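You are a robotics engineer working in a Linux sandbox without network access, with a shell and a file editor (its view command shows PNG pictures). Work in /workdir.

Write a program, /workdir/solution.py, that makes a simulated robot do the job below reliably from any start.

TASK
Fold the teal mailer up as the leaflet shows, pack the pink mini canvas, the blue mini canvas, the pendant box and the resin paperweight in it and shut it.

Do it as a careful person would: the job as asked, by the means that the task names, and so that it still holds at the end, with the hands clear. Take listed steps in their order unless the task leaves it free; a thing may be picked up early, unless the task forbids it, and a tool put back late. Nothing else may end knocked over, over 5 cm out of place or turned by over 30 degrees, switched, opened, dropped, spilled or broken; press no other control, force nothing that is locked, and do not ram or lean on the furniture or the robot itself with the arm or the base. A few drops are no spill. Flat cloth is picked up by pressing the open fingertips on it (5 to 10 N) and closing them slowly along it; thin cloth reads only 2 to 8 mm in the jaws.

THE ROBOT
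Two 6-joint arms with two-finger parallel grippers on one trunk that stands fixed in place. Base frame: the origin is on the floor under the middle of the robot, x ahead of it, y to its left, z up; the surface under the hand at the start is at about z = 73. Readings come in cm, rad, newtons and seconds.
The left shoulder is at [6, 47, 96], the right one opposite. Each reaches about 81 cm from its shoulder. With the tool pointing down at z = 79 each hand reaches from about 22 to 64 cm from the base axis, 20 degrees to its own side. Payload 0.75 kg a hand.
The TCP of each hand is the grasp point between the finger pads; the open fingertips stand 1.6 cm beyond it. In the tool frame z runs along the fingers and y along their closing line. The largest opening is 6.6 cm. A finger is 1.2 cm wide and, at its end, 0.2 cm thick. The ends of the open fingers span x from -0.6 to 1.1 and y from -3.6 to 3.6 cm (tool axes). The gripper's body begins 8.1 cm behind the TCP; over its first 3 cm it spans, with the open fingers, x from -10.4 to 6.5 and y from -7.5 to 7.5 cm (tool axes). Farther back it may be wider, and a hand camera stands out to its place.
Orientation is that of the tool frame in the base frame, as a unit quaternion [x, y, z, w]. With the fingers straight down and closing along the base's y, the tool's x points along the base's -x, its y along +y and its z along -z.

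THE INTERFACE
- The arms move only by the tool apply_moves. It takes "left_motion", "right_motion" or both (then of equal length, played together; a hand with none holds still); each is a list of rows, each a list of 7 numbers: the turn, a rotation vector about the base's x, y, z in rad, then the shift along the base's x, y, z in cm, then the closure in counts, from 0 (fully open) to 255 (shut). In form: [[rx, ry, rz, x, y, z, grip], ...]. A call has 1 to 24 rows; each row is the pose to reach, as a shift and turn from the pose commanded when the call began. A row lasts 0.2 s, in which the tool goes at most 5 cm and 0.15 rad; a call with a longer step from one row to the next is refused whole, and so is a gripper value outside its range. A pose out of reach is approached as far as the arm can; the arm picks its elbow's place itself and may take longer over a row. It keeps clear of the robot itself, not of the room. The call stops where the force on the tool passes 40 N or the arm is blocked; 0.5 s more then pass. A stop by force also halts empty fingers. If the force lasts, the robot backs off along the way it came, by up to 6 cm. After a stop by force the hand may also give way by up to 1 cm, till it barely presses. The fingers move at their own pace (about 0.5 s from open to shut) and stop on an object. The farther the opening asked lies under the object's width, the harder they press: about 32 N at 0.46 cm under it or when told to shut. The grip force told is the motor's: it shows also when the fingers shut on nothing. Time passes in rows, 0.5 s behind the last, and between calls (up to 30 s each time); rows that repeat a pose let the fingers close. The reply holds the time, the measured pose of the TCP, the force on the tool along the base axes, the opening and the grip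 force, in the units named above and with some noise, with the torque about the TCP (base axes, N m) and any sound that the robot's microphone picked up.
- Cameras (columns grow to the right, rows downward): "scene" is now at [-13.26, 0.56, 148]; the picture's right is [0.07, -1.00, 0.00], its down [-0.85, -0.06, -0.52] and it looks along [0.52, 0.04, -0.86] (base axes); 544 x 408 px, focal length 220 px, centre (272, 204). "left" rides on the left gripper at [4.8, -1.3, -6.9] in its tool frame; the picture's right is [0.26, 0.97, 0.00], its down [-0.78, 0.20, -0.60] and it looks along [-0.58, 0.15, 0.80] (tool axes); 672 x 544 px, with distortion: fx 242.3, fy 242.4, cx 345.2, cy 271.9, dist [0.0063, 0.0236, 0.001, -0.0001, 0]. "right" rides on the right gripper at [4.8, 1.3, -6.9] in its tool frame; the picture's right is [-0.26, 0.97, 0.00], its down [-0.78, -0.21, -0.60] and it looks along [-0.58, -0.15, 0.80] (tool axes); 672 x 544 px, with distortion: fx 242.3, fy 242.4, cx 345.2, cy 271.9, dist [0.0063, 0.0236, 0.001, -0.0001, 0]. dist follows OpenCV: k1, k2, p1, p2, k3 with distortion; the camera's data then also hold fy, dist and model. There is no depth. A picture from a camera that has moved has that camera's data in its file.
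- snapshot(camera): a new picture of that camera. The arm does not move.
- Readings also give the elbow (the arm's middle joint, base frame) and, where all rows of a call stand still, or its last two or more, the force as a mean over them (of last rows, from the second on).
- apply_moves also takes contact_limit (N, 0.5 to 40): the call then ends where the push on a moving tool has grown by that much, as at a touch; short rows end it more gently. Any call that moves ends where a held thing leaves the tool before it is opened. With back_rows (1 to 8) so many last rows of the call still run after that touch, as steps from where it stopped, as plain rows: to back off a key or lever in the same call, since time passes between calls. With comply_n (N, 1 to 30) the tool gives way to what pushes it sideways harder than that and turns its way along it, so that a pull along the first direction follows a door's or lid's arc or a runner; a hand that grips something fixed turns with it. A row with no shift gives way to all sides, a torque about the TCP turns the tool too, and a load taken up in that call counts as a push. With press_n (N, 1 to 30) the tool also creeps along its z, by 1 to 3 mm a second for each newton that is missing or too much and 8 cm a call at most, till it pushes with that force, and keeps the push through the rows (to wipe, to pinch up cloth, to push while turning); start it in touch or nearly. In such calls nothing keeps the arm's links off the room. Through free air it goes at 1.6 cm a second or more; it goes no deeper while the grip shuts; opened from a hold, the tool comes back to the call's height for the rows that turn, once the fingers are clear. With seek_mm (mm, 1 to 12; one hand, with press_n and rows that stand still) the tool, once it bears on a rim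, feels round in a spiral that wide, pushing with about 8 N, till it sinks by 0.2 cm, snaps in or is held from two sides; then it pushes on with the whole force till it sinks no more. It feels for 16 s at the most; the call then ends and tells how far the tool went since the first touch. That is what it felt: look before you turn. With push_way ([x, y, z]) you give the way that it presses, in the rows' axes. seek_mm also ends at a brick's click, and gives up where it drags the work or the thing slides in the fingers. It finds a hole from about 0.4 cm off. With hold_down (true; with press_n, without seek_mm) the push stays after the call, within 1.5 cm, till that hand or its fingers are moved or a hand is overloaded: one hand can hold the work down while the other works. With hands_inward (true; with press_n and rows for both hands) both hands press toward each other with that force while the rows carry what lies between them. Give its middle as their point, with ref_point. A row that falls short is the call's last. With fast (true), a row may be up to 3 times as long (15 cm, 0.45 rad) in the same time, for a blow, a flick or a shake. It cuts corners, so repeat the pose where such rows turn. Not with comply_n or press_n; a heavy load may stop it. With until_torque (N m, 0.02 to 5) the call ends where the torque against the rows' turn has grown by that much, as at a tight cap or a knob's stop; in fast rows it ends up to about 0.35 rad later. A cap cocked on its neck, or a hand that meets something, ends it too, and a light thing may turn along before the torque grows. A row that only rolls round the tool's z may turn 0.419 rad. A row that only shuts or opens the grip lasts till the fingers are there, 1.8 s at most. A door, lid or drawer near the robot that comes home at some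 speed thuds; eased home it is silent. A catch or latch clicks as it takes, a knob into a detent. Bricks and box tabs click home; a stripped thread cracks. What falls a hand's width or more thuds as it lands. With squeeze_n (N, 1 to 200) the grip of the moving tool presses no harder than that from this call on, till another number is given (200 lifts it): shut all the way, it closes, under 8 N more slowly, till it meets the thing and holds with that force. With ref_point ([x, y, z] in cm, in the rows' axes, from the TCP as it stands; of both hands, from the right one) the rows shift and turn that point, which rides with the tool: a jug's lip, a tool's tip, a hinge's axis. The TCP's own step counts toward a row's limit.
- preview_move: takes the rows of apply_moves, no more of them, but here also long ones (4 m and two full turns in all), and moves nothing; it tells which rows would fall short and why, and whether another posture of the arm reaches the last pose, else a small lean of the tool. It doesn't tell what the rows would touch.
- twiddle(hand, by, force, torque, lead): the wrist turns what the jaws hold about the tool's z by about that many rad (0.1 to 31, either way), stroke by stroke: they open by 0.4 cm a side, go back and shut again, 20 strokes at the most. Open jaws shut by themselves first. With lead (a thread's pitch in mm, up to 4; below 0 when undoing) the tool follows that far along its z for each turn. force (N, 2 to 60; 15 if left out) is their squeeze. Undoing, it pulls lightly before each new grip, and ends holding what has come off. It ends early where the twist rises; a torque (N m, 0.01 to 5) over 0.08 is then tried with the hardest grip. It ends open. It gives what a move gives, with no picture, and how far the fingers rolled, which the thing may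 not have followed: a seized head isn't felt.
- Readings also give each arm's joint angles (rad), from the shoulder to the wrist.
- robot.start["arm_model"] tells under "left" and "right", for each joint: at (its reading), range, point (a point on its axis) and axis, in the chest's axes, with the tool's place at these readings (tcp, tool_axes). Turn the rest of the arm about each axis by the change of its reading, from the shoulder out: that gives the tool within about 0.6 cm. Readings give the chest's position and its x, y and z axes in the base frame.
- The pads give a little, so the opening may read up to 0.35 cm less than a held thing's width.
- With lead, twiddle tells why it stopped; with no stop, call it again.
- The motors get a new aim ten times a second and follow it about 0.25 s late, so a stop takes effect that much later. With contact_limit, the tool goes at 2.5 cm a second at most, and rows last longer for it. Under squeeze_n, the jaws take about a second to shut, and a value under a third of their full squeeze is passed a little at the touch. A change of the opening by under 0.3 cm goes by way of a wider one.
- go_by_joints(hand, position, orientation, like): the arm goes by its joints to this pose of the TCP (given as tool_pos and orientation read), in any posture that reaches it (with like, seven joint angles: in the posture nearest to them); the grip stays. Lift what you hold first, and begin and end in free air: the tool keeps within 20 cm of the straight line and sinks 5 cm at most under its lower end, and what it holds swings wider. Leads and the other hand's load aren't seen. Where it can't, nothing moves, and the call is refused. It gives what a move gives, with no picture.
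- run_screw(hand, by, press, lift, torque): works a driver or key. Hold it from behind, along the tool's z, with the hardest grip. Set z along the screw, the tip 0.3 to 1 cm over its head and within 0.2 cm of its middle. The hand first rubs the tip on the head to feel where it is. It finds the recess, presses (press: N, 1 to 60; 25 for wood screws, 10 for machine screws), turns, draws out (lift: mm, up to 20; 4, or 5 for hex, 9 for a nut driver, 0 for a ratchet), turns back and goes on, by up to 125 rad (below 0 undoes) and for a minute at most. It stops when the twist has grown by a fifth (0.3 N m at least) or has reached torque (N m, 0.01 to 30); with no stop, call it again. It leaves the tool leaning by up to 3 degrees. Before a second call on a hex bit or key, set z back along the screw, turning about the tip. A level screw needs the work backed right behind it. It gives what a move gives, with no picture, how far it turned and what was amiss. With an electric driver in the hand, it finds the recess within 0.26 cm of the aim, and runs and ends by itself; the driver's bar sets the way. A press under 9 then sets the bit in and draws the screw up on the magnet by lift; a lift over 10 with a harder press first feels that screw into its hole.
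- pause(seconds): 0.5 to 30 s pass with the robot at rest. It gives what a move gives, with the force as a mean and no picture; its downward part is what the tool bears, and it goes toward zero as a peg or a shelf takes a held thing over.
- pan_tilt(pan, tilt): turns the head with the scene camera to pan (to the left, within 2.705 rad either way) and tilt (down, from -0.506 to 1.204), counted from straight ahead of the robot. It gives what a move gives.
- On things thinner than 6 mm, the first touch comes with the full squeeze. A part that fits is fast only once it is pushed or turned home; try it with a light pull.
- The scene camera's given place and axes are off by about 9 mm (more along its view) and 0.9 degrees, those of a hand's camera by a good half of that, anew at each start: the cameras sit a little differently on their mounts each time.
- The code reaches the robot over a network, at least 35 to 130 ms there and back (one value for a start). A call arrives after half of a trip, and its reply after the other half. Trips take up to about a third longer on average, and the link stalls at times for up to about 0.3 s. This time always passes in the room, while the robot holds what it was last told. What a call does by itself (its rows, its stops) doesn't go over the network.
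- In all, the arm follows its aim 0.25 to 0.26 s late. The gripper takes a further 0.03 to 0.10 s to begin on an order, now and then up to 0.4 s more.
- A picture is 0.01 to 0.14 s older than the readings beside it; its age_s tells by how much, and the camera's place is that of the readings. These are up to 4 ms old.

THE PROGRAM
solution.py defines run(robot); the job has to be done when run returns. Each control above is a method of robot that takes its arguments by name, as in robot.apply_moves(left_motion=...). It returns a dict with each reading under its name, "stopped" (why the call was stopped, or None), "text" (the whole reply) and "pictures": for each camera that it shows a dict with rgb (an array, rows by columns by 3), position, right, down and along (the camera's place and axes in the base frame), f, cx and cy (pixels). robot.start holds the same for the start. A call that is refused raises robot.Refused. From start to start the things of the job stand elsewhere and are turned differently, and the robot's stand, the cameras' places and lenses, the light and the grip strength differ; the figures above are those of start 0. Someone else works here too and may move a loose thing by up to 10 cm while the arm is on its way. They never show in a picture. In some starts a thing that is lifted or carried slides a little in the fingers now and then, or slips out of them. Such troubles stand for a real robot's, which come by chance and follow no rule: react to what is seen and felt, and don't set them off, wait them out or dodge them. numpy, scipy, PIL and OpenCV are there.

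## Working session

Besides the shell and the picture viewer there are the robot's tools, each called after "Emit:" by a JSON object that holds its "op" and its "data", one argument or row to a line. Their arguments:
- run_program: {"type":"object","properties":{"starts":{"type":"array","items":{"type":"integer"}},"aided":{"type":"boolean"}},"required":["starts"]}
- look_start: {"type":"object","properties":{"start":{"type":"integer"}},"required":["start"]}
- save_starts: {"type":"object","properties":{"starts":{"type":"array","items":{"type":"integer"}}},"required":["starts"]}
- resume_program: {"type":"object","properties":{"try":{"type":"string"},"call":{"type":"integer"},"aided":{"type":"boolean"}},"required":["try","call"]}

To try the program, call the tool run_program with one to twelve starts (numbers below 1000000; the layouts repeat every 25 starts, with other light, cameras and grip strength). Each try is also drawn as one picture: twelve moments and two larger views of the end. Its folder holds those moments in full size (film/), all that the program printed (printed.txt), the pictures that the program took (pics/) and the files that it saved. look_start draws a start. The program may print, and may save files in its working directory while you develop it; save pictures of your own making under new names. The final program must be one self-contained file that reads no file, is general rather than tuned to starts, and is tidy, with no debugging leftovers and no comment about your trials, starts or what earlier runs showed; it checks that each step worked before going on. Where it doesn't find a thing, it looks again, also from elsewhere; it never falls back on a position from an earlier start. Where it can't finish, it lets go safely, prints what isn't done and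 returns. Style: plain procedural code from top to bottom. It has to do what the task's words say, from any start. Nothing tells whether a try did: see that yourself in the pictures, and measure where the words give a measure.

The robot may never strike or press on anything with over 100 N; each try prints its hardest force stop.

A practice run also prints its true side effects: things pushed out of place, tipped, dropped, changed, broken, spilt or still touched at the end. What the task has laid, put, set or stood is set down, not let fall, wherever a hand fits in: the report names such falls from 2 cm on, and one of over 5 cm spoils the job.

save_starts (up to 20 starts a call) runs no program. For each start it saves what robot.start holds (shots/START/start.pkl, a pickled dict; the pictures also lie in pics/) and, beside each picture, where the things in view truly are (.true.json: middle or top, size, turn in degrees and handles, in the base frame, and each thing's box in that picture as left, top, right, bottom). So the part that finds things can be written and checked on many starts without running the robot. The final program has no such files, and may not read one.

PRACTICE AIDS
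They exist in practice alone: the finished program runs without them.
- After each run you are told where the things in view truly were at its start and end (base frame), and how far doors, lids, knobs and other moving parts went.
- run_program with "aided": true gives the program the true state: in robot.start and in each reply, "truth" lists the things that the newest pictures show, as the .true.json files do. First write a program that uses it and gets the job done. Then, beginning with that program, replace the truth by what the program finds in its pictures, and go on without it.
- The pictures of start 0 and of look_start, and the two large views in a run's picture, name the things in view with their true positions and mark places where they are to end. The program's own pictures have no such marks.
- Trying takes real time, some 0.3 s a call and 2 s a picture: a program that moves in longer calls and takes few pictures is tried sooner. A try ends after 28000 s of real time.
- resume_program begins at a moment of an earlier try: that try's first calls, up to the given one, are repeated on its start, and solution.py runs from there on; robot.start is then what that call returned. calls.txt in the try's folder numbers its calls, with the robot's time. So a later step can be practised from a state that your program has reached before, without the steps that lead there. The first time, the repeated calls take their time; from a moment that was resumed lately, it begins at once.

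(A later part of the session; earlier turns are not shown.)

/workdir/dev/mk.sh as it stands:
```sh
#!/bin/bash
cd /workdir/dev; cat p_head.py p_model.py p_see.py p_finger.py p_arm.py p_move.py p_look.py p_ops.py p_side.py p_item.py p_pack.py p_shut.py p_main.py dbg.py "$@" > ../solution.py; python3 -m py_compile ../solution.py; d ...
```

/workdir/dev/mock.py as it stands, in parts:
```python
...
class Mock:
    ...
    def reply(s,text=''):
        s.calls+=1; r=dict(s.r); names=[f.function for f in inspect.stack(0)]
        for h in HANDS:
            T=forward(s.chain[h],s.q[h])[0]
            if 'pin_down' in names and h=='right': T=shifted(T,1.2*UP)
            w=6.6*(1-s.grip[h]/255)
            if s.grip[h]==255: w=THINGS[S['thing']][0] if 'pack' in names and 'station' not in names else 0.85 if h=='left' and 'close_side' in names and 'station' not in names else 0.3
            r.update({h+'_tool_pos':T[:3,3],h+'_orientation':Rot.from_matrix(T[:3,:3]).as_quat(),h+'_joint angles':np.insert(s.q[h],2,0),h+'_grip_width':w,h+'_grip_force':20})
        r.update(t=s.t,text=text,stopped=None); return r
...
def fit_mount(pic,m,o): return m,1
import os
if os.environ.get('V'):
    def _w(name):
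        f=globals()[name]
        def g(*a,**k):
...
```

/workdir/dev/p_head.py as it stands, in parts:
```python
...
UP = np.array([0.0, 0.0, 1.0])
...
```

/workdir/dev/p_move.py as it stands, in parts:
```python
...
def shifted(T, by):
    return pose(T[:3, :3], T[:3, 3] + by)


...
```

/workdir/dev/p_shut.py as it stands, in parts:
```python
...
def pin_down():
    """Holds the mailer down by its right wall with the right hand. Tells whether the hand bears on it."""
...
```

```bash
cd /workdir/dev; python3 - <<'E'
s=open('/workdir/dev/mock.py').read()
s=s.replace("            if 'pin_down' in names and h=='right': T=shifted(T,1.2*UP)\n","")
s=s.replace("import os\n","import os\n_pin=pin_down\ndef pin_down(): _pin(); return True\n")
open('/workdir/dev/mock.py','w').write(s)
E
(SW=1 python3 mock.py $(seq 0 12) > /tmp/m1.txt 2>&1 &  SW=1 python3 mock.py $(seq 13 24) > /tmp/m2.txt 2>&1; wait) ; cat /tmp/m1.txt /tmp/m2.txt | grep -v ^swing | cut -c1-330; grep ^swing /tmp/m2.txt | head -12 | cut -c1-220
```

```text
The mailer is folded, packed and shut.
0 t 1027 calls 575 pics 86 swings 2 bad []
The mailer is folded, packed and shut.
1 t 991 calls 553 pics 82 swings 2 bad []
The mailer is folded, packed and shut.
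2 t 1057 calls 572 pics 86 swings 3 bad [('right', np.float64(2.1), ['move', 'settle', 'set_down', 'pack']), ('right', np.float64(0.9), ['move', 'set_down', 'pack', '<genexpr>']), ('right', np.float64(2.1), ['move', 'settle', 'set_down', 'pack'])]
The mailer is folded, packed and shut.
3 t 1008 calls 560 pics 82 swings 4 bad []
The mailer is folded, packed and shut.
4 t 987 calls 543 pics 84 swings 4 bad []
The mailer is folded, packed and shut.
5 t 1009 calls 565 pics 86 swings 2 bad []
The mailer is folded, packed and shut.
6 t 1005 calls 559 pics 82 swings 3 bad []
The mailer is folded, packed and shut.
7 t 939 calls 522 pics 83 swings 2 bad []
The mailer is folded, packed and shut.
8 t 1035 calls 585 pics 90 swings 2 bad []
The mailer is folded, packed and shut.
9 t 987 calls 552 pics 85 swings 2 bad []
The mailer is folded, packed and shut.
10 t 998 calls 554 pics 85 swings 2 bad []
The mailer is folded, packed and shut.
11 t 1013 calls 564 pics 82 swings 2 bad []
The mailer is folded, packed and shut.
12 t 1026 calls 577 pics 86 swings 4 bad []
The mailer is folded, packed and shut.
13 t 1020 calls 573 pics 86 swings 2 bad []
The mailer is folded, packed and shut.
14 t 886 calls 477 pics 74 swings 2 bad []
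The mailer is folded, packed and shut.
15 t 980 calls 538 pics 84 swings 2 bad []
The mailer is folded, packed and shut.
16 t 985 calls 555 pics 85 swings 3 bad []
The mailer is folded, packed and shut.
17 t 1022 calls 573 pics 86 swings 2 bad []
The mailer is folded, packed and shut.
18 t 1018 calls 568 pics 86 swings 2 bad []
The mailer is folded, packed and shut.
19 t 1012 calls 570 pics 86 swings 2 bad []
The mailer is folded, packed and shut.
20 t 1020 calls 575 pics 86 swings 2 bad []
The mailer is folded, packed and shut.
21 t 1019 calls 573 pics 86 swings 2 bad []
The mailer is folded, packed and shut.
22 t 996 calls 557 pics 82 swings 2 bad []
The mailer is folded, packed and shut.
23 t 1010 calls 569 pics 86 swings 2 bad []
The mailer is folded, packed and shut.
24 t 1011 calls 573 pics 86 swings 2 bad []
swing left 680 ['come_to', 'crease_flap', 'fold_wing'] start [ 34.  14. 115.  -3.  47. -52.] end [ -16.   17.   90. -124.  -85.   58.] q [ -16.   17.   90. -124.  -85.   58.] [50.61 42.8  89.91] 90.0 104
swing left 740 ['come_to', 'take_flap', 'carry'] start [ 36.  -3. 145.  71. -31. -45.] end [ 34. -13. 115.  -3.  46. -52.] q [ 34. -13. 115.  -3.  46. -52.] [37.45 26.47 83.27] 83.0 104
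swing left 637 ['come_to', 'crease_flap', 'fold_wing'] start [ 34.  14. 115.  -3.  47. -52.] end [ -16.   17.   90. -124.  -85.   57.] q [ -16.   17.   90. -124.  -85.   57.] [50.61 42.8  89.91] 90.0 104
swing left 697 ['come_to', 'take_flap', 'carry'] start [ 36.  -3. 145.  71. -31. -45.] end [ 34. -13. 115.  -3.  46. -52.] q [ 34. -13. 115.  -3.  46. -52.] [37.45 26.47 83.27] 83.0 104
swing left 679 ['come_to', 'crease_flap', 'fold_wing'] start [ 34.  14. 115.  -3.  47. -52.] end [ -16.   17.   90. -124.  -85.   57.] q [ -16.   17.   90. -124.  -85.   57.] [50.61 42.8  89.91] 90.0 104
swing left 739 ['come_to', 'take_flap', 'carry'] start [ 36.  -3. 145.  71. -31. -45.] end [ 34. -13. 115.  -3.  46. -52.] q [ 34. -13. 115.  -3.  46. -52.] [37.45 26.47 83.27] 83.0 104
swing left 671 ['come_to', 'crease_flap', 'fold_wing'] start [ 34.  14. 115.  -3.  47. -52.] end [ -16.   17.   90. -124.  -85.   57.] q [ -16.   17.   90. -124.  -85.   57.] [50.61 42.8  89.91] 90.0 104
swing left 731 ['come_to', 'take_flap', 'carry'] start [ 36.  -3. 145.  71. -31. -45.] end [ 34. -13. 115.  -3.  46. -52.] q [ 34. -13. 115.  -3.  46. -52.] [37.45 26.47 83.27] 83.0 104
swing left 828 ['pack', '<genexpr>', 'run'] start [ 45.  53.  60. -21.  29.  32.] end [ 64.  10. 102.  -0.   5.  -0.] q [ 64.  10. 102.  -0.   5.  -0.] [29.69 -2.35 79.21] 79.0 104
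swing left 680 ['come_to', 'crease_flap', 'fold_wing'] start [ 34.  14. 115.  -3.  47. -52.] end [ -16.   17.   90. -124.  -85.   57.] q [ -16.   17.   90. -124.  -85.   57.] [50.61 42.8  89.91] 90.0 104
swing left 741 ['come_to', 'take_flap', 'carry'] start [ 36.  -3. 145.  71. -31. -45.] end [ 34. -13. 115.  -3.  46. -52.] q [ 34. -13. 115.  -3.  46. -52.] [37.45 26.47 83.27] 83.0 104
swing left 677 ['come_to', 'crease_flap', 'fold_wing'] start [ 34.  14. 115.  -3.  47. -52.] end [ -16.   17.   90. -124.  -85.   57.] q [ -16.   17.   90. -124.  -85.   57.] [50.61 42.8  89.91] 90.0 104
```

```bash
cd /workdir/dev; ./mk.sh; df -h /workdir | tail -1; free -g | head -2
```

```text
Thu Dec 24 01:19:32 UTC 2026
/dev/vda        252G  3.3G   78G   5% /
               total        used        free      shared  buff/cache   available
Mem:               3           0           3           0           0           3
```

Emit:
{"op": "run_program", "data": {
  "starts": [0,2,3,4,8,9,11,14,16,18,20,22],
  "aided": true
}}

```text
start 0: the program ran to its end; ended at 864 s after 426 calls; force stops 2, the hardest at 40 N; side effects: none; picture: runs/084_start0/film.png
truly, at the start (base frame, cm): teal mailer middle [42.9, 16.5, 73.1], turned 51.0 degrees; pink mini canvas middle [50.5, -23.4, 74.9], turned 138.0 degrees; teal mailer inside top [42.6, 16.7, 73.3], turned 51.0 degrees; blue mini canvas middle [44.5, -17.9, 74.9], turned 131.0 degrees; pendant box middle [42.7, -31.1, 75.0], turned 128.0 degrees; resin paperweight middle [36.6, -25.6, 75.0], turned 134.0 degrees; order board middle [43.5, -24.8, 73.5], turned 134.0 degrees; teal mailer left inner wall middle [30.8, 1.6, 73.1], turned to 0.0 degrees (shut 90.0, open 0.0); teal mailer left wall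 top middle [32.8, 4.1, 73.1], turned to 0.0 degrees (shut 90.0, open 0.0); teal mailer left outer wall middle [34.9, 6.6, 73.1], turned to -0.0 degrees (shut 90.0, open 0.0); teal mailer left back ear middle [28.5, 12.6, 73.1], turned to 0.0 degrees (shut 90.0, open 0.0); teal mailer left front ear middle [42.0, 1.6, 73.1], turned to -0.0 degrees (shut 90.0, open 0.0); teal mailer left lid wing middle [22.4, 19.2, 73.1], turned to 0.0 degrees (shut 90.0, open 0.0); teal mailer back wall middle [36.1, 22.0, 73.1], turned to -0.0 degrees (shut 90.0, open 0.0); teal mailer front wall middle [49.7, 10.9, 73.1], turned to 0.0 degrees (shut 90.0, open 0.0); teal mailer lid middle [29.4, 27.5, 73.1], turned to -0.0 degrees (shut 90.0, open 0.0)
truly, at the end (base frame, cm): teal mailer middle [39.8, 29.2, 73.1], turned -126.0 degrees; pink mini canvas middle [50.5, -23.4, 74.9], turned 138.0 degrees; teal mailer inside top [40.1, 28.9, 73.3], turned -126.0 degrees; resin paperweight middle [36.6, -25.6, 75.0], turned 134.0 degrees; teal mailer left lid wing middle [51.4, 34.1, 84.8], turned to -0.8 degrees (shut 90.0, open 0.0); teal mailer left back ear middle [49.7, 35.8, 76.0], turned to 49.9 degrees (shut 90.0, open 0.0); teal mailer lid middle [44.9, 25.4, 84.7], turned to 1.3 degrees (shut 90.0, open 0.0); teal mailer left front ear middle [43.0, 39.3, 76.0], turned to 77.7 degrees (shut 90.0, open 0.0); teal mailer left inner wall middle [49.4, 42.3, 77.4], turned to 1.2 degrees (shut 90.0, open 0.0); teal mailer left outer wall middle [47.3, 39.4, 73.5], turned to 7.7 degrees (shut 90.0, open 0.0); teal mailer back wall middle [44.7, 25.6, 76.1], turned to 86.8 degrees (shut 90.0, open 0.0); teal mailer left wall top middle [49.1, 41.8, 74.3], turned to 69.5 degrees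 (shut 90.0, open 0.0); teal mailer tuck flap middle [45.2, 25.2, 93.0], turned to 0.1 degrees (shut 90.0, open 0.0); teal mailer right lid wing middle [38.5, 16.7, 84.8], turned to 1.3 degrees (shut 90.0, open 0.0); teal mailer front wall middle [35.0, 32.7, 76.0], turned to 88.3 degrees (shut 90.0, open 0.0); teal mailer right wall top middle [34.1, 21.5, 79.0], turned to 79.4 degrees (shut 90.0, open 0.0)
truly, parts that move: teal mailer left inner wall turns from 90 (shut) to 0 (open) degrees: 0 at the start, -12.3 to 10.8 on the way, 1.2 at the end; teal mailer left wall top turns from 90 (shut) to 0 (open) degrees: 0 at the start, -0.1 to 130.8 on the way, 69.5 at the end; teal mailer left outer wall turns from 90 (shut) to 0 (open) degrees: -0 at the start, -0.2 to 90.4 on the way, 7.7 at the end; teal mailer left back ear turns from 90 (shut) to 0 (open) degrees: 0 at the start, -5 to 130.3 on the way, 49.9 at the end; teal mailer left front ear turns from 90 (shut) to 0 (open) degrees: -0 at the start, -13.1 to 131.4 on the way, 77.7 at the end; teal mailer left lid wing turns from 90 (shut) to 0 (open) degrees: 0 at the start, -4.9 to 1 on the way, -0.8 at the end; teal mailer back wall turns from 90 (shut) to 0 (open) degrees: -0 at the start, -0.1 to 138.6 on the way, 86.8 at the end; teal mailer front wall turns from 90 (shut) to 0 (open) degrees: 0 at the start, 0 to 142.5 on the way, 88.3 at the end

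start 2: the program ran to its end; ended at 700 s after 335 calls; force stops 1, the hardest at 40 N; side effects: none; picture: runs/084_start2/film.png
truly, at the start (base frame, cm): teal mailer middle [39.8, 1.2, 73.1], turned 47.0 degrees; pink mini canvas middle [34.6, -27.5, 74.9], turned -44.0 degrees; teal mailer inside top [39.5, 1.5, 73.3], turned 47.0 degrees; blue mini canvas middle [40.5, -33.3, 74.9], turned -51.0 degrees; pendant box middle [42.8, -20.2, 75.0], turned -54.0 degrees; resin paperweight middle [48.7, -25.9, 75.0], turned -48.0 degrees; teal mailer back wall middle [33.4, 7.3, 73.1], turned to -0.0 degrees (shut 90.0, open 0.0); teal mailer left outer wall middle [31.0, -8.0, 73.1], turned to -0.0 degrees (shut 90.0, open 0.0); teal mailer left back ear middle [25.2, -1.6, 73.1], turned to 0.0 degrees (shut 90.0, open 0.0); teal mailer front wall middle [46.2, -4.8, 73.1], turned to 0.0 degrees (shut 90.0, open 0.0); teal mailer left wall top middle [28.8, -10.4, 73.1], turned to 0.0 degrees (shut 90.0, open 0.0); teal mailer left front ear middle [37.8, -13.5, 73.1], turned to -0.0 degrees (shut 90.0, open 0.0); order board middle [41.8, -26.5, 73.5], turned -48.0 degrees; teal mailer left inner wall middle [26.6, -12.7, 73.1], turned to 0.0 degrees (shut 90.0, open 0.0); teal mailer lid middle [27.1, 13.2, 73.1], turned to -0.0 degrees (shut 90.0, open 0.0); teal mailer right outer wall middle [48.5, 10.5, 73.1], turned to -0.0 degrees (shut 90.0, open 0.0)
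truly, at the end (base frame, cm): teal mailer middle [34.0, 26.5, 73.1], turned 66.0 degrees; pink mini canvas middle [34.6, -27.5, 74.9], turned -44.0 degrees; teal mailer inside top [33.6, 26.7, 73.3], turned 66.0 degrees; blue mini canvas middle [40.5, -33.3, 74.9], turned -51.0 degrees; pendant box middle [42.8, -20.2, 75.0], turned -54.0 degrees; resin paperweight middle [48.7, -25.9, 75.0], turned -48.0 degrees; teal mailer tuck flap middle [26.9, 29.7, 92.9], turned to 0.0 degrees (shut 90.0, open 0.0); teal mailer lid middle [27.6, 29.4, 84.6], turned to 0.7 degrees (shut 90.0, open 0.0); teal mailer right lid wing middle [32.0, 39.3, 84.8], turned to -0.9 degrees (shut 90.0, open 0.0); teal mailer left lid wing middle [23.1, 19.5, 84.8], turned to 0.5 degrees (shut 90.0, open 0.0); teal mailer left inner wall middle [26.4, 9.7, 76.7], turned to 0.8 degrees (shut 90.0, open 0.0); teal mailer left front ear middle [33.6, 15.4, 76.5], turned to 73.4 degrees (shut 90.0, open 0.0); teal mailer right inner wall middle [39.7, 39.2, 77.9], turned to 53.1 degrees (shut 90.0, open 0.0); teal mailer left wall top middle [27.6, 12.3, 75.5], turned to 0.7 degrees (shut 90.0, open 0.0); teal mailer right front ear middle [42.1, 34.2, 76.5], turned to 70.2 degrees (shut 90.0, open 0.0); teal mailer right back ear middle [34.8, 37.7, 76.2], turned to 65.7 degrees (shut 90.0, open 0.0)
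truly, parts that move: teal mailer back wall turns from 90 (shut) to 0 (open) degrees: -0 at the start, -0.6 to 142.5 on the way, 83.9 at the end; teal mailer left outer wall turns from 90 (shut) to 0 (open) degrees: -0 at the start, -0 to 64.2 on the way, 20.6 at the end; teal mailer left back ear turns from 90 (shut) to 0 (open) degrees: 0 at the start, -2.9 to 139.4 on the way, 82 at the end; teal mailer front wall turns from 90 (shut) to 0 (open) degrees: 0 at the start, 0 to 127.6 on the way, 74.8 at the end; teal mailer left wall top turns from 90 (shut) to 0 (open) degrees: 0 at the start, -0.1 to 3.6 on the way, 0.7 at the end; teal mailer left front ear turns from 90 (shut) to 0 (open) degrees: -0 at the start, -2.8 to 127.2 on the way, 73.4 at the end; teal mailer left inner wall turns from 90 (shut) to 0 (open) degrees: 0 at the start, -0.1 to 2.4 on the way, 0.8 at the end; teal mailer lid turns from 90 (shut) to 0 (open) degrees: -0 at the start, -3.4 to 4.7 on the way, 0.7 at the end

start 3: the program ran to its end; ended at 609 s after 268 calls; force stops 7, the hardest at 50 N; side effects: none; picture: runs/084_start3/film.png
truly, at the start (base frame, cm): teal mailer middle [48.0, 30.6, 73.1], turned -29.0 degrees; pink mini canvas middle [45.8, -11.8, 74.9], turned -33.0 degrees; teal mailer inside top [48.2, 30.9, 73.3], turned -29.0 degrees; blue mini canvas middle [52.6, -16.4, 74.9], turned -40.0 degrees; pendant box middle [52.4, -3.1, 75.0], turned -43.0 degrees; resin paperweight middle [59.2, -7.7, 75.0], turned -37.0 degrees; order board middle [52.6, -9.5, 73.5], turned -37.0 degrees; teal mailer left front ear middle [33.2, 28.8, 73.1], turned to -0.0 degrees (shut 90.0, open 0.0); teal mailer front wall middle [43.7, 22.9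, 73.1], turned to 0.0 degrees (shut 90.0, open 0.0); teal mailer left outer wall middle [36.8, 36.7, 73.1], turned to -0.0 degrees (shut 90.0, open 0.0); teal mailer left wall top middle [34.0, 38.3, 73.1], turned to -0.0 degrees (shut 90.0, open 0.0); teal mailer left inner wall middle [31.2, 39.8, 73.1], turned to 0.0 degrees (shut 90.0, open 0.0); teal mailer right front ear middle [54.4, 17.1, 73.1], turned to -0.0 degrees (shut 90.0, open 0.0); teal mailer left back ear middle [41.5, 44.0, 73.1], turned to 0.0 degrees (shut 90.0, open 0.0); teal mailer back wall middle [52.2, 38.3, 73.1], turned to -0.0 degrees (shut 90.0, open 0.0); teal mailer right outer wall middle [59.1, 24.4, 73.1], turned to -0.0 degrees (shut 90.0, open 0.0)
truly, at the end (base frame, cm): teal mailer middle [42.1, 29.5, 73.1], turned 84.0 degrees; pink mini canvas middle [45.8, -11.8, 74.9], turned -33.0 degrees; teal mailer inside top [41.7, 29.5, 73.3], turned 84.0 degrees; blue mini canvas middle [52.6, -16.4, 74.9], turned -40.0 degrees; pendant box middle [52.4, -3.1, 75.0], turned -43.0 degrees; resin paperweight middle [59.2, -7.7, 75.0], turned -37.0 degrees; teal mailer right inner wall middle [43.5, 42.0, 81.3], turned to 10.1 degrees (shut 90.0, open 0.0); teal mailer right lid wing middle [35.7, 41.1, 84.7], turned to 0.5 degrees (shut 90.0, open 0.0); teal mailer right wall top middle [43.6, 42.7, 78.2], turned to 39.4 degrees (shut 90.0, open 0.0); teal mailer right back ear middle [39.4, 39.5, 76.3], turned to 84.9 degrees (shut 90.0, open 0.0); teal mailer right outer wall middle [43.4, 41.0, 75.5], turned to 53.2 degrees (shut 90.0, open 0.0); teal mailer right front ear middle [46.8, 38.9, 76.2], turned to 82.5 degrees (shut 90.0, open 0.0); teal mailer lid middle [34.5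, 30.3, 84.6], turned to 0.6 degrees (shut 90.0, open 0.0); teal mailer back wall middle [35.8, 30.2, 76.0], turned to 80.9 degrees (shut 90.0, open 0.0); teal mailer tuck flap middle [33.3, 30.4, 92.7], turned to -0.5 degrees (shut 90.0, open 0.0); teal mailer front wall middle [48.3, 28.8, 76.0], turned to 84.0 degrees (shut 90.0, open 0.0)
truly, parts that move: teal mailer left front ear turns from 90 (shut) to 0 (open) degrees: -0 at the start, -9 to 121.7 on the way, 69.5 at the end; teal mailer front wall turns from 90 (shut) to 0 (open) degrees: 0 at the start, 0 to 140.6 on the way, 84 at the end; teal mailer left outer wall turns from 90 (shut) to 0 (open) degrees: -0 at the start, -0.2 to 59.7 on the way, 19 at the end; teal mailer left wall top turns from 90 (shut) to 0 (open) degrees: -0 at the start, -0.1 to 6.3 on the way, 1.1 at the end; teal mailer left inner wall turns from 90 (shut) to 0 (open) degrees: 0 at the start, 0 to 5.1 on the way, 1.1 at the end; teal mailer right front ear turns from 90 (shut) to 0 (open) degrees: -0 at the start, -9 to 135.8 on the way, 82.5 at the end; teal mailer left back ear turns from 90 (shut) to 0 (open) degrees: 0 at the start, -6.1 to 139.5 on the way, 81.9 at the end; teal mailer back wall turns from 90 (shut) to 0 (open) degrees: -0 at the start, -1.2 to 143.6 on the way, 80.9 at the end

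start 4: the program ran to its end; ended at 719 s after 364 calls; force stops 9, the hardest at 51 N; side effects: none; picture: runs/084_start4/film.png
truly, at the start (base frame, cm): teal mailer middle [34.7, 27.6, 73.1], turned -129.0 degrees; pink mini canvas middle [35.6, -10.5, 74.9], turned -161.0 degrees; teal mailer inside top [35.0, 27.3, 73.3], turned -129.0 degrees; blue mini canvas middle [27.8, -13.1, 74.9], turned -168.0 degrees; pendant box middle [38.5, -21.1, 75.0], turned -171.0 degrees; resin paperweight middle [30.7, -23.8, 75.0], turned -165.0 degrees; teal mailer right inner wall middle [22.7, 12.7, 73.1], turned to 0.0 degrees (shut 90.0, open 0.0); teal mailer right wall top middle [24.7, 15.2, 73.1], turned to 0.0 degrees (shut 90.0, open 0.0); teal mailer right outer wall middle [26.7, 17.7, 73.1], turned to -0.0 degrees (shut 90.0, open 0.0); teal mailer right back ear middle [33.8, 12.7, 73.1], turned to 0.0 degrees (shut 90.0, open 0.0); order board middle [33.3, -17.4, 73.5], turned -165.0 degrees; teal mailer right front ear middle [20.4, 23.6, 73.1], turned to -0.0 degrees (shut 90.0, open 0.0); teal mailer right lid wing middle [41.6, 8.1, 73.1], turned to 0.0 degrees (shut 90.0, open 0.0); teal mailer back wall middle [41.6, 22.0, 73.1], turned to -0.0 degrees (shut 90.0, open 0.0); teal mailer lid middle [48.3, 16.6, 73.1], turned to -0.0 degrees (shut 90.0, open 0.0); teal mailer front wall middle [27.9, 33.1, 73.1], turned to 0.0 degrees (shut 90.0, open 0.0)
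truly, at the end (base frame, cm): teal mailer middle [40.1, 29.5, 73.1], turned 102.0 degrees; pink mini canvas middle [35.6, -10.5, 74.9], turned -161.0 degrees; teal mailer inside top [39.7, 29.4, 73.3], turned 102.0 degrees; blue mini canvas middle [27.8, -13.1, 74.9], turned -168.0 degrees; pendant box middle [38.5, -21.1, 75.0], turned -171.0 degrees; resin paperweight middle [30.7, -23.8, 75.0], turned -165.0 degrees; teal mailer tuck flap middle [30.9, 27.6, 92.7], turned to 0.1 degrees (shut 90.0, open 0.0); teal mailer lid middle [32.3, 27.9, 84.5], turned to 0.6 degrees (shut 90.0, open 0.0); teal mailer left lid wing middle [34.4, 17.3, 84.6], turned to -0.3 degrees (shut 90.0, open 0.0); teal mailer right lid wing middle [30.1, 38.5, 84.6], turned to 0.5 degrees (shut 90.0, open 0.0); teal mailer left inner wall middle [43.7, 11.9, 77.7], turned to 0.7 degrees (shut 90.0, open 0.0); teal mailer left wall top middle [43.1, 14.6, 76.1], turned to 1.0 degrees (shut 90.0, open 0.0); teal mailer back wall middle [33.8, 28.2, 76.0], turned to 79.4 degrees (shut 90.0, open 0.0); teal mailer left back ear middle [38.3, 18.9, 76.3], turned to 78.2 degrees (shut 90.0, open 0.0); teal mailer right back ear middle [34.2, 38.5, 76.3], turned to 78.6 degrees (shut 90.0, open 0.0); teal mailer front wall middle [46.3, 30.8, 76.0], turned to 81.5 degrees (shut 90.0, open 0.0)
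truly, parts that move: teal mailer right inner wall turns from 90 (shut) to 0 (open) degrees: 0 at the start, 0 to 82.7 on the way, 74.8 at the end; teal mailer right wall top turns from 90 (shut) to 0 (open) degrees: 0 at the start, -0.1 to 146.7 on the way, 108.4 at the end; teal mailer right outer wall turns from 90 (shut) to 0 (open) degrees: -0 at the start, -3.2 to 91.8 on the way, 3.4 at the end; teal mailer right back ear turns from 90 (shut) to 0 (open) degrees: 0 at the start, -16.8 to 132.7 on the way, 78.6 at the end; teal mailer right front ear turns from 90 (shut) to 0 (open) degrees: -0 at the start, -19 to 125.3 on the way, 80.3 at the end; teal mailer right lid wing turns from 90 (shut) to 0 (open) degrees: 0 at the start, 0 to 0.6 on the way, 0.5 at the end; teal mailer back wall turns from 90 (shut) to 0 (open) degrees: -0 at the start, -0.1 to 137.3 on the way, 79.4 at the end; teal mailer lid turns from 90 (shut) to 0 (open) degrees: -0 at the start, -0 to 8.7 on the way, 0.6 at the end

start 8: the program ran to its end; ended at 299 s after 159 calls; force stops 0; side effects: none; picture: runs/084_start8/film.png
truly, at the start (base frame, cm): teal mailer middle [54.8, 25.1, 73.1], turned 64.0 degrees; pink mini canvas middle [56.1, -27.2, 74.9], turned 101.0 degrees; teal mailer inside top [54.5, 25.3, 73.3], turned 64.0 degrees; blue mini canvas middle [54.6, -19.1, 74.9], turned 94.0 degrees; pendant box middle [45.2, -28.5, 75.0], turned 91.0 degrees; resin paperweight middle [43.7, -20.4, 75.0], turned 97.0 degrees; teal mailer left back ear middle [41.7, 18.1, 73.1], turned to 0.0 degrees (shut 90.0, open 0.0); teal mailer left lid wing middle [34.3, 23.2, 73.1], turned to 0.0 degrees (shut 90.0, open 0.0); teal mailer left outer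 wall middle [49.2, 13.7, 73.1], turned to -0.0 degrees (shut 90.0, open 0.0); teal mailer left wall top middle [47.7, 10.8, 73.1], turned to 0.0 degrees (shut 90.0, open 0.0); teal mailer left inner wall middle [46.3, 7.9, 73.1], turned to 0.0 degrees (shut 90.0, open 0.0); teal mailer back wall middle [46.9, 29.0, 73.1], turned to -0.0 degrees (shut 90.0, open 0.0); teal mailer lid middle [39.2, 32.9, 73.1], turned to -0.0 degrees (shut 90.0, open 0.0); teal mailer tuck flap middle [31.8, 36.6, 73.1], turned to -0.0 degrees (shut 90.0, open 0.0); teal mailer left front ear middle [57.2, 10.4, 73.1], turned to -0.0 degrees (shut 90.0, open 0.0); teal mailer front wall middle [62.7, 21.2, 73.1], turned to 0.0 degrees (shut 90.0, open 0.0)
truly, at the end (base frame, cm): teal mailer middle [37.4, 47.6, 73.2], turned -13.0 degrees; pink mini canvas middle [56.1, -27.2, 74.9], turned 101.0 degrees; teal mailer inside top [37.5, 47.9, 73.3], turned -13.0 degrees; blue mini canvas middle [54.6, -19.1, 74.9], turned 94.0 degrees; pendant box middle [45.2, -28.5, 75.0], turned 91.0 degrees; resin paperweight middle [43.7, -20.4, 75.0], turned 97.0 degrees; teal mailer front wall middle [35.6, 39.2, 74.2], turned to 20.6 degrees (shut 90.0, open 0.0); teal mailer left front ear middle [23.8, 41.9, 74.1], turned to 0.0 degrees (shut 90.0, open 0.0); teal mailer right front ear middle [47.4, 36.6, 74.1], turned to 0.2 degrees (shut 90.0, open 0.0); teal mailer left outer wall middle [25.0, 50.3, 73.1], turned to -0.6 degrees (shut 90.0, open 0.0); teal mailer right outer wall middle [49.9, 44.8, 73.2], turned to -0.0 degrees (shut 90.0, open 0.0); teal mailer right wall top middle [53.0, 44.1, 73.2], turned to 0.1 degrees (shut 90.0, open 0.0); teal mailer back wall middle [39.4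, 56.2, 73.2], turned to -0.1 degrees (shut 90.0, open 0.0); teal mailer right inner wall middle [56.1, 43.4, 73.2], turned to -0.0 degrees (shut 90.0, open 0.0); teal mailer left back ear middle [27.5, 58.6, 73.2], turned to 0.4 degrees (shut 90.0, open 0.0); teal mailer lid middle [41.2, 64.6, 73.2], turned to 0.1 degrees (shut 90.0, open 0.0)
truly, parts that move: teal mailer left back ear turns from 90 (shut) to 0 (open) degrees: 0 at the start, 0 to 0.4 on the way, 0.4 at the end; teal mailer left lid wing turns from 90 (shut) to 0 (open) degrees: 0 at the start, 0 to 0.2 on the way, 0.2 at the end; teal mailer left outer wall turns from 90 (shut) to 0 (open) degrees: -0 at the start, -0.7 to 0.1 on the way, -0.6 at the end; teal mailer left wall top turns from 90 (shut) to 0 (open) degrees: 0 at the start, -0.1 to 0 on the way, -0 at the end; teal mailer left inner wall turns from 90 (shut) to 0 (open) degrees: 0 at the start, 0 to 0 on the way, -0 at the end; teal mailer back wall turns from 90 (shut) to 0 (open) degrees: -0 at the start, -0.1 to 1.2 on the way, -0.1 at the end; teal mailer lid turns from 90 (shut) to 0 (open) degrees: -0 at the start, -0 to 0.1 on the way, 0.1 at the end; teal mailer tuck flap turns from 90 (shut) to 0 (open) degrees: -0 at the start, -0 to -0 on the way, -0 at the end

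start 9: the program ran to its end; ended at 212 s after 129 calls; force stops 0; side effects: none; picture: runs/084_start9/film.png
truly, at the start (base frame, cm): teal mailer middle [46.4, 37.0, 73.1], turned 45.0 degrees; pink mini canvas middle [38.6, -11.9, 74.9], turned -43.0 degrees; teal mailer inside top [46.1, 37.2, 73.3], turned 45.0 degrees; blue mini canvas middle [44.6, -17.5, 74.9], turned -50.0 degrees; pendant box middle [46.5, -4.3, 75.0], turned -53.0 degrees; resin paperweight middle [52.5, -10.0, 75.0], turned -47.0 degrees; order board middle [45.7, -10.7, 73.5], turned -47.0 degrees; teal mailer left outer wall middle [37.4, 27.9, 73.1], turned to -0.0 degrees (shut 90.0, open 0.0); teal mailer front wall middle [52.6, 30.8, 73.1], turned to 0.0 degrees (shut 90.0, open 0.0); teal mailer left front ear middle [44.0, 22.3, 73.1], turned to -0.0 degrees (shut 90.0, open 0.0); teal mailer left wall top middle [35.2, 25.6, 73.1], turned to 0.0 degrees (shut 90.0, open 0.0); teal mailer back wall middle [40.2, 43.2, 73.1], turned to -0.0 degrees (shut 90.0, open 0.0); teal mailer left back ear middle [31.7, 34.5, 73.1], turned to 0.0 degrees (shut 90.0, open 0.0); teal mailer left inner wall middle [32.9, 23.4, 73.1], turned to 0.0 degrees (shut 90.0, open 0.0); teal mailer right outer wall middle [55.4, 46.0, 73.1], turned to -0.0 degrees (shut 90.0, open 0.0); teal mailer right front ear middle [61.1, 39.4, 73.1], turned to -0.0 degrees (shut 90.0, open 0.0)
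truly, at the end (base frame, cm): teal mailer middle [41.5, 43.1, 73.2], turned -16.0 degrees; pink mini canvas middle [38.6, -11.9, 74.9], turned -43.0 degrees; teal mailer inside top [41.6, 43.4, 73.3], turned -16.0 degrees; blue mini canvas middle [44.6, -17.5, 74.9], turned -50.0 degrees; pendant box middle [46.5, -4.3, 75.0], turned -53.0 degrees; resin paperweight middle [52.5, -10.0, 75.0], turned -47.0 degrees; teal mailer front wall middle [39.1, 34.7, 73.7], turned to 11.2 degrees (shut 90.0, open 0.0); teal mailer left front ear middle [27.5, 38.1, 73.7], turned to 0.0 degrees (shut 90.0, open 0.0); teal mailer left outer wall middle [29.2, 46.5, 73.2], turned to 0.0 degrees (shut 90.0, open 0.0); teal mailer left wall top middle [26.1, 47.4, 73.2], turned to -0.0 degrees (shut 90.0, open 0.0); teal mailer left inner wall middle [23.0, 48.3, 73.2], turned to -0.0 degrees (shut 90.0, open 0.0); teal mailer back wall middle [43.9, 51.5, 73.1], turned to -0.0 degrees (shut 90.0, open 0.0); teal mailer right front ear middle [50.8, 31.5, 73.7], turned to 0.0 degrees (shut 90.0, open 0.0); teal mailer left back ear middle [32.2, 54.7, 73.2], turned to 0.1 degrees (shut 90.0, open 0.0); teal mailer right outer wall middle [53.7, 39.6, 73.2], turned to 0.0 degrees (shut 90.0, open 0.0); teal mailer right wall top middle [56.8, 38.7, 73.2], turned to -0.1 degrees (shut 90.0, open 0.0)
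truly, parts that move: teal mailer left outer wall turns from 90 (shut) to 0 (open) degrees: -0 at the start, -0 to 0.7 on the way, 0 at the end; teal mailer front wall turns from 90 (shut) to 0 (open) degrees: 0 at the start, 0 to 30.4 on the way, 11.2 at the end; teal mailer left front ear turns from 90 (shut) to 0 (open) degrees: -0 at the start, -0 to -0 on the way, 0 at the end; teal mailer left wall top turns from 90 (shut) to 0 (open) degrees: 0 at the start, 0 to 0 on the way, -0 at the end; teal mailer back wall turns from 90 (shut) to 0 (open) degrees: -0 at the start, -0 to 1.8 on the way, -0 at the end; teal mailer left back ear turns from 90 (shut) to 0 (open) degrees: 0 at the start, 0 to 0.1 on the way, 0.1 at the end; teal mailer left inner wall turns from 90 (shut) to 0 (open) degrees: 0 at the start, 0 to 0 on the way, -0 at the end; teal mailer right outer wall turns from 90 (shut) to 0 (open) degrees: -0 at the start, -0 to 0.2 on the way, 0 at the end

start 11: the program ran to its end; ended at 590 s after 264 calls; force stops 0; side effects: none; picture: runs/084_start11/film.png
truly, at the start (base frame, cm): teal mailer middle [41.8, 14.4, 73.1], turned -1.0 degrees; pink mini canvas middle [46.4, -20.9, 74.9], turned 169.0 degrees; teal mailer inside top [41.8, 14.8, 73.3], turned -1.0 degrees; blue mini canvas middle [38.4, -19.3, 74.9], turned 162.0 degrees; pendant box middle [43.6, -31.5, 75.0], turned 159.0 degrees; resin paperweight middle [35.5, -29.9, 75.0], turned 165.0 degrees; order board middle [41.0, -25.7, 73.5], turned 165.0 degrees; teal mailer left front ear middle [29.6, 5.9, 73.1], turned to -0.0 degrees (shut 90.0, open 0.0); teal mailer front wall middle [41.7, 5.6, 73.1], turned to 0.0 degrees (shut 90.0, open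 0.0); teal mailer left outer wall middle [29.1, 14.5, 73.1], turned to -0.0 degrees (shut 90.0, open 0.0); teal mailer left wall top middle [25.9, 14.6, 73.1], turned to 0.0 degrees (shut 90.0, open 0.0); teal mailer left inner wall middle [22.7, 14.6, 73.1], turned to 0.0 degrees (shut 90.0, open 0.0); teal mailer right front ear middle [53.8, 5.6, 73.1], turned to -0.0 degrees (shut 90.0, open 0.0); teal mailer left back ear middle [29.8, 23.2, 73.1], turned to 0.0 degrees (shut 90.0, open 0.0); teal mailer back wall middle [41.9, 23.2, 73.1], turned to -0.0 degrees (shut 90.0, open 0.0); teal mailer right outer wall middle [54.6, 14.3, 73.1], turned to -0.0 degrees (shut 90.0, open 0.0)
truly, at the end (base frame, cm): teal mailer middle [40.8, 29.1, 73.1], turned 92.0 degrees; pink mini canvas middle [46.4, -20.9, 74.9], turned 169.0 degrees; teal mailer inside top [40.4, 29.1, 73.3], turned 92.0 degrees; blue mini canvas middle [38.4, -19.3, 74.9], turned 162.0 degrees; pendant box middle [43.6, -31.5, 75.0], turned 159.0 degrees; resin paperweight middle [35.5, -29.9, 75.0], turned 165.0 degrees; teal mailer front wall middle [46.9, 29.3, 76.0], turned to 86.5 degrees (shut 90.0, open 0.0); teal mailer left front ear middle [44.6, 19.2, 76.1], turned to 78.2 degrees (shut 90.0, open 0.0); teal mailer left outer wall middle [41.2, 16.8, 74.6], turned to 29.3 degrees (shut 90.0, open 0.0); teal mailer left back ear middle [37.0, 19.0, 76.5], turned to 78.3 degrees (shut 90.0, open 0.0); teal mailer left wall top middle [41.3, 13.9, 76.2], turned to 0.6 degrees (shut 90.0, open 0.0); teal mailer back wall middle [34.2, 28.9, 76.0], turned to 74.9 degrees (shut 90.0, open 0.0); teal mailer lid middle [31.9, 28.9, 84.3], turned to -0.3 degrees (shut 90.0, open 0.0);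 teal mailer right front ear middle [44.1, 39.4, 76.1], turned to 74.4 degrees (shut 90.0, open 0.0); teal mailer left inner wall middle [41.4, 11.2, 77.8], turned to 0.1 degrees (shut 90.0, open 0.0); teal mailer left lid wing middle [32.2, 18.1, 84.4], turned to 0.3 degrees (shut 90.0, open 0.0)
truly, parts that move: teal mailer left front ear turns from 90 (shut) to 0 (open) degrees: -0 at the start, -19.1 to 129.9 on the way, 78.2 at the end; teal mailer front wall turns from 90 (shut) to 0 (open) degrees: 0 at the start, 0 to 144.7 on the way, 86.5 at the end; teal mailer left outer wall turns from 90 (shut) to 0 (open) degrees: -0 at the start, -0 to 66.9 on the way, 29.3 at the end; teal mailer left wall top turns from 90 (shut) to 0 (open) degrees: 0 at the start, 0 to 0.7 on the way, 0.6 at the end; teal mailer left inner wall turns from 90 (shut) to 0 (open) degrees: 0 at the start, 0 to 0.1 on the way, 0.1 at the end; teal mailer right front ear turns from 90 (shut) to 0 (open) degrees: -0 at the start, -19.1 to 126 on the way, 74.4 at the end; teal mailer left back ear turns from 90 (shut) to 0 (open) degrees: 0 at the start, -5.1 to 133.4 on the way, 78.3 at the end; teal mailer back wall turns from 90 (shut) to 0 (open) degrees: -0 at the start, -0.1 to 140.7 on the way, 74.9 at the end

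start 14: the program ran to its end; ended at 650 s after 308 calls; force stops 0; side effects: none; picture: runs/084_start14/film.png
truly, at the start (base frame, cm): teal mailer middle [38.6, 31.0, 73.1], turned -27.0 degrees; pink mini canvas middle [28.1, -7.0, 74.9], turned -15.0 degrees; teal mailer inside top [38.8, 31.3, 73.3], turned -27.0 degrees; blue mini canvas middle [36.0, -9.1, 74.9], turned -22.0 degrees; pendant box middle [31.6, 3.4, 75.0], turned -25.0 degrees; resin paperweight middle [39.5, 1.3, 75.0], turned -19.0 degrees; order board middle [33.8, -2.6, 73.5], turned -19.0 degrees; teal mailer left outer wall middle [27.3, 36.8, 73.1], turned to -0.0 degrees (shut 90.0, open 0.0); teal mailer back wall middle [42.6, 38.8, 73.1], turned to -0.0 degrees (shut 90.0, open 0.0); teal mailer front wall middle [34.6, 23.2, 73.1], turned to 0.0 degrees (shut 90.0, open 0.0); teal mailer left wall top middle [24.4, 38.3, 73.1], turned to -0.0 degrees (shut 90.0, open 0.0); teal mailer left back ear middle [31.8, 44.2, 73.1], turned to 0.0 degrees (shut 90.0, open 0.0); teal mailer left front ear middle [23.9, 28.8, 73.1], turned to -0.0 degrees (shut 90.0, open 0.0); teal mailer left inner wall middle [21.6, 39.7, 73.1], turned to 0.0 degrees (shut 90.0, open 0.0); teal mailer right outer wall middle [50.0, 25.2, 73.1], turned to -0.0 degrees (shut 90.0, open 0.0); teal mailer lid middle [46.6, 46.5, 73.1], turned to -0.0 degrees (shut 90.0, open 0.0)
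truly, at the end (base frame, cm): teal mailer middle [40.7, 30.7, 73.1], turned 94.0 degrees; pink mini canvas middle [28.1, -7.0, 74.9], turned -15.0 degrees; teal mailer inside top [40.3, 30.7, 73.3], turned 94.0 degrees; blue mini canvas middle [36.0, -9.1, 74.9], turned -22.0 degrees; pendant box middle [31.6, 3.4, 75.0], turned -25.0 degrees; resin paperweight middle [39.5, 1.3, 75.0], turned -19.0 degrees; teal mailer right lid wing middle [29.8, 40.8, 84.0], turned to 0.3 degrees (shut 90.0, open 0.0); teal mailer right back ear middle [35.4, 40.2, 76.7], turned to 82.3 degrees (shut 90.0, open 0.0); teal mailer right inner wall middle [39.7, 44.8, 76.7], turned to 89.0 degrees (shut 90.0, open 0.0); teal mailer lid middle [30.6, 30.0, 83.9], turned to 2.8 degrees (shut 90.0, open 0.0); teal mailer right front ear middle [43.8, 41.2, 76.2], turned to 72.0 degrees (shut 90.0, open 0.0); teal mailer right outer wall middle [39.8, 43.4, 73.6], turned to 9.0 degrees (shut 90.0, open 0.0); teal mailer right wall top middle [39.6, 46.5, 74.3], turned to 33.2 degrees (shut 90.0, open 0.0); teal mailer back wall middle [33.7, 30.2, 75.8], turned to 67.0 degrees (shut 90.0, open 0.0); teal mailer tuck flap middle [27.7, 29.8, 91.6], turned to 0.0 degrees (shut 90.0, open 0.0); teal mailer front wall middle [47.0, 31.1, 76.0], turned to 82.4 degrees (shut 90.0, open 0.0)
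truly, parts that move: teal mailer left outer wall turns from 90 (shut) to 0 (open) degrees: -0 at the start, -0 to 62.8 on the way, 26.5 at the end; teal mailer back wall turns from 90 (shut) to 0 (open) degrees: -0 at the start, -0.1 to 140.2 on the way, 67 at the end; teal mailer front wall turns from 90 (shut) to 0 (open) degrees: 0 at the start, 0 to 141.9 on the way, 82.4 at the end; teal mailer left wall top turns from 90 (shut) to 0 (open) degrees: -0 at the start, -0.1 to 0.6 on the way, 0.5 at the end; teal mailer left back ear turns from 90 (shut) to 0 (open) degrees: 0 at the start, -4.7 to 128.7 on the way, 75.3 at the end; teal mailer left front ear turns from 90 (shut) to 0 (open) degrees: -0 at the start, -11.9 to 131.9 on the way, 78.1 at the end; teal mailer left inner wall turns from 90 (shut) to 0 (open) degrees: 0 at the start, 0 to 0.1 on the way, 0.1 at the end; teal mailer right outer wall turns from 90 (shut) to 0 (open) degrees: -0 at the start, -4.8 to 92.7 on the way, 9 at the end

start 16: the program ran to its end; ended at 1153 s after 567 calls; force stops 6, the hardest at 50 N; side effects: none; picture: runs/084_start16/film.png
truly, at the start (base frame, cm): teal mailer middle [30.8, 34.1, 73.1], turned -142.0 degrees; pink mini canvas middle [44.8, 2.5, 74.9], turned -91.0 degrees; teal mailer inside top [31.1, 33.8, 73.3], turned -142.0 degrees; blue mini canvas middle [44.6, -5.7, 74.9], turned -98.0 degrees; pendant box middle [55.7, 1.6, 75.0], turned -101.0 degrees; resin paperweight middle [55.6, -6.6, 75.0], turned -95.0 degrees; teal mailer left back ear middle [45.7, 34.7, 73.1], turned to 0.0 degrees (shut 90.0, open 0.0); teal mailer left lid wing middle [50.1, 26.9, 73.1], turned to 0.0 degrees (shut 90.0, open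 0.0); teal mailer back wall middle [36.2, 27.2, 73.1], turned to -0.0 degrees (shut 90.0, open 0.0); teal mailer left outer wall middle [40.9, 41.9, 73.1], turned to -0.0 degrees (shut 90.0, open 0.0); teal mailer left wall top middle [43.5, 43.9, 73.1], turned to 0.0 degrees (shut 90.0, open 0.0); teal mailer lid middle [41.5, 20.3, 73.1], turned to -0.0 degrees (shut 90.0, open 0.0); teal mailer left inner wall middle [46.0, 45.9, 73.1], turned to 0.0 degrees (shut 90.0, open 0.0); order board middle [50.4, -2.0, 73.5], turned -95.0 degrees; teal mailer right lid wing middle [33.0, 13.6, 73.1], turned to 0.0 degrees (shut 90.0, open 0.0); teal mailer left front ear middle [35.1, 48.4, 73.1], turned to -0.0 degrees (shut 90.0, open 0.0)
truly, at the end (base frame, cm): teal mailer middle [44.8, 42.0, 73.1], turned -51.0 degrees; teal mailer inside top [45.1, 42.2, 73.3], turned -51.0 degrees; blue mini canvas middle [47.1, 39.7, 74.1], turned 130.0 degrees; pendant box middle [42.7, 44.3, 75.8], turned -50.0 degrees; resin paperweight middle [47.2, 39.9, 75.8], turned 33.0 degrees; teal mailer left lid wing middle [40.8, 50.2, 84.0], turned to 84.0 degrees (shut 90.0, open 0.0); teal mailer tuck flap middle [44.9, 42.0, 90.7], turned to 54.7 degrees (shut 90.0, open 0.0); teal mailer left wall top middle [38.8, 49.4, 78.9], turned to 93.8 degrees (shut 90.0, open 0.0); teal mailer lid middle [48.0, 44.6, 84.5], turned to 15.3 degrees (shut 90.0, open 0.0); teal mailer left outer wall middle [38.6, 49.6, 76.1], turned to 89.5 degrees (shut 90.0, open 0.0); teal mailer left inner wall middle [39.1, 49.1, 76.1], turned to 85.5 degrees (shut 90.0, open 0.0); teal mailer left front ear middle [36.2, 47.2, 76.0], turned to 89.5 degrees (shut 90.0, open 0.0); purple poured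 coaster middle [41.5, -45.5, 73.4], turned -86.0 degrees; teal mailer back wall middle [49.4, 45.6, 76.1], turned to 91.3 degrees (shut 90.0, open 0.0); teal mailer front wall middle [40.1, 38.2, 76.0], turned to 87.1 degrees (shut 90.0, open 0.0); teal mailer right lid wing middle [52.0, 36.4, 84.0], turned to 85.2 degrees (shut 90.0, open 0.0)
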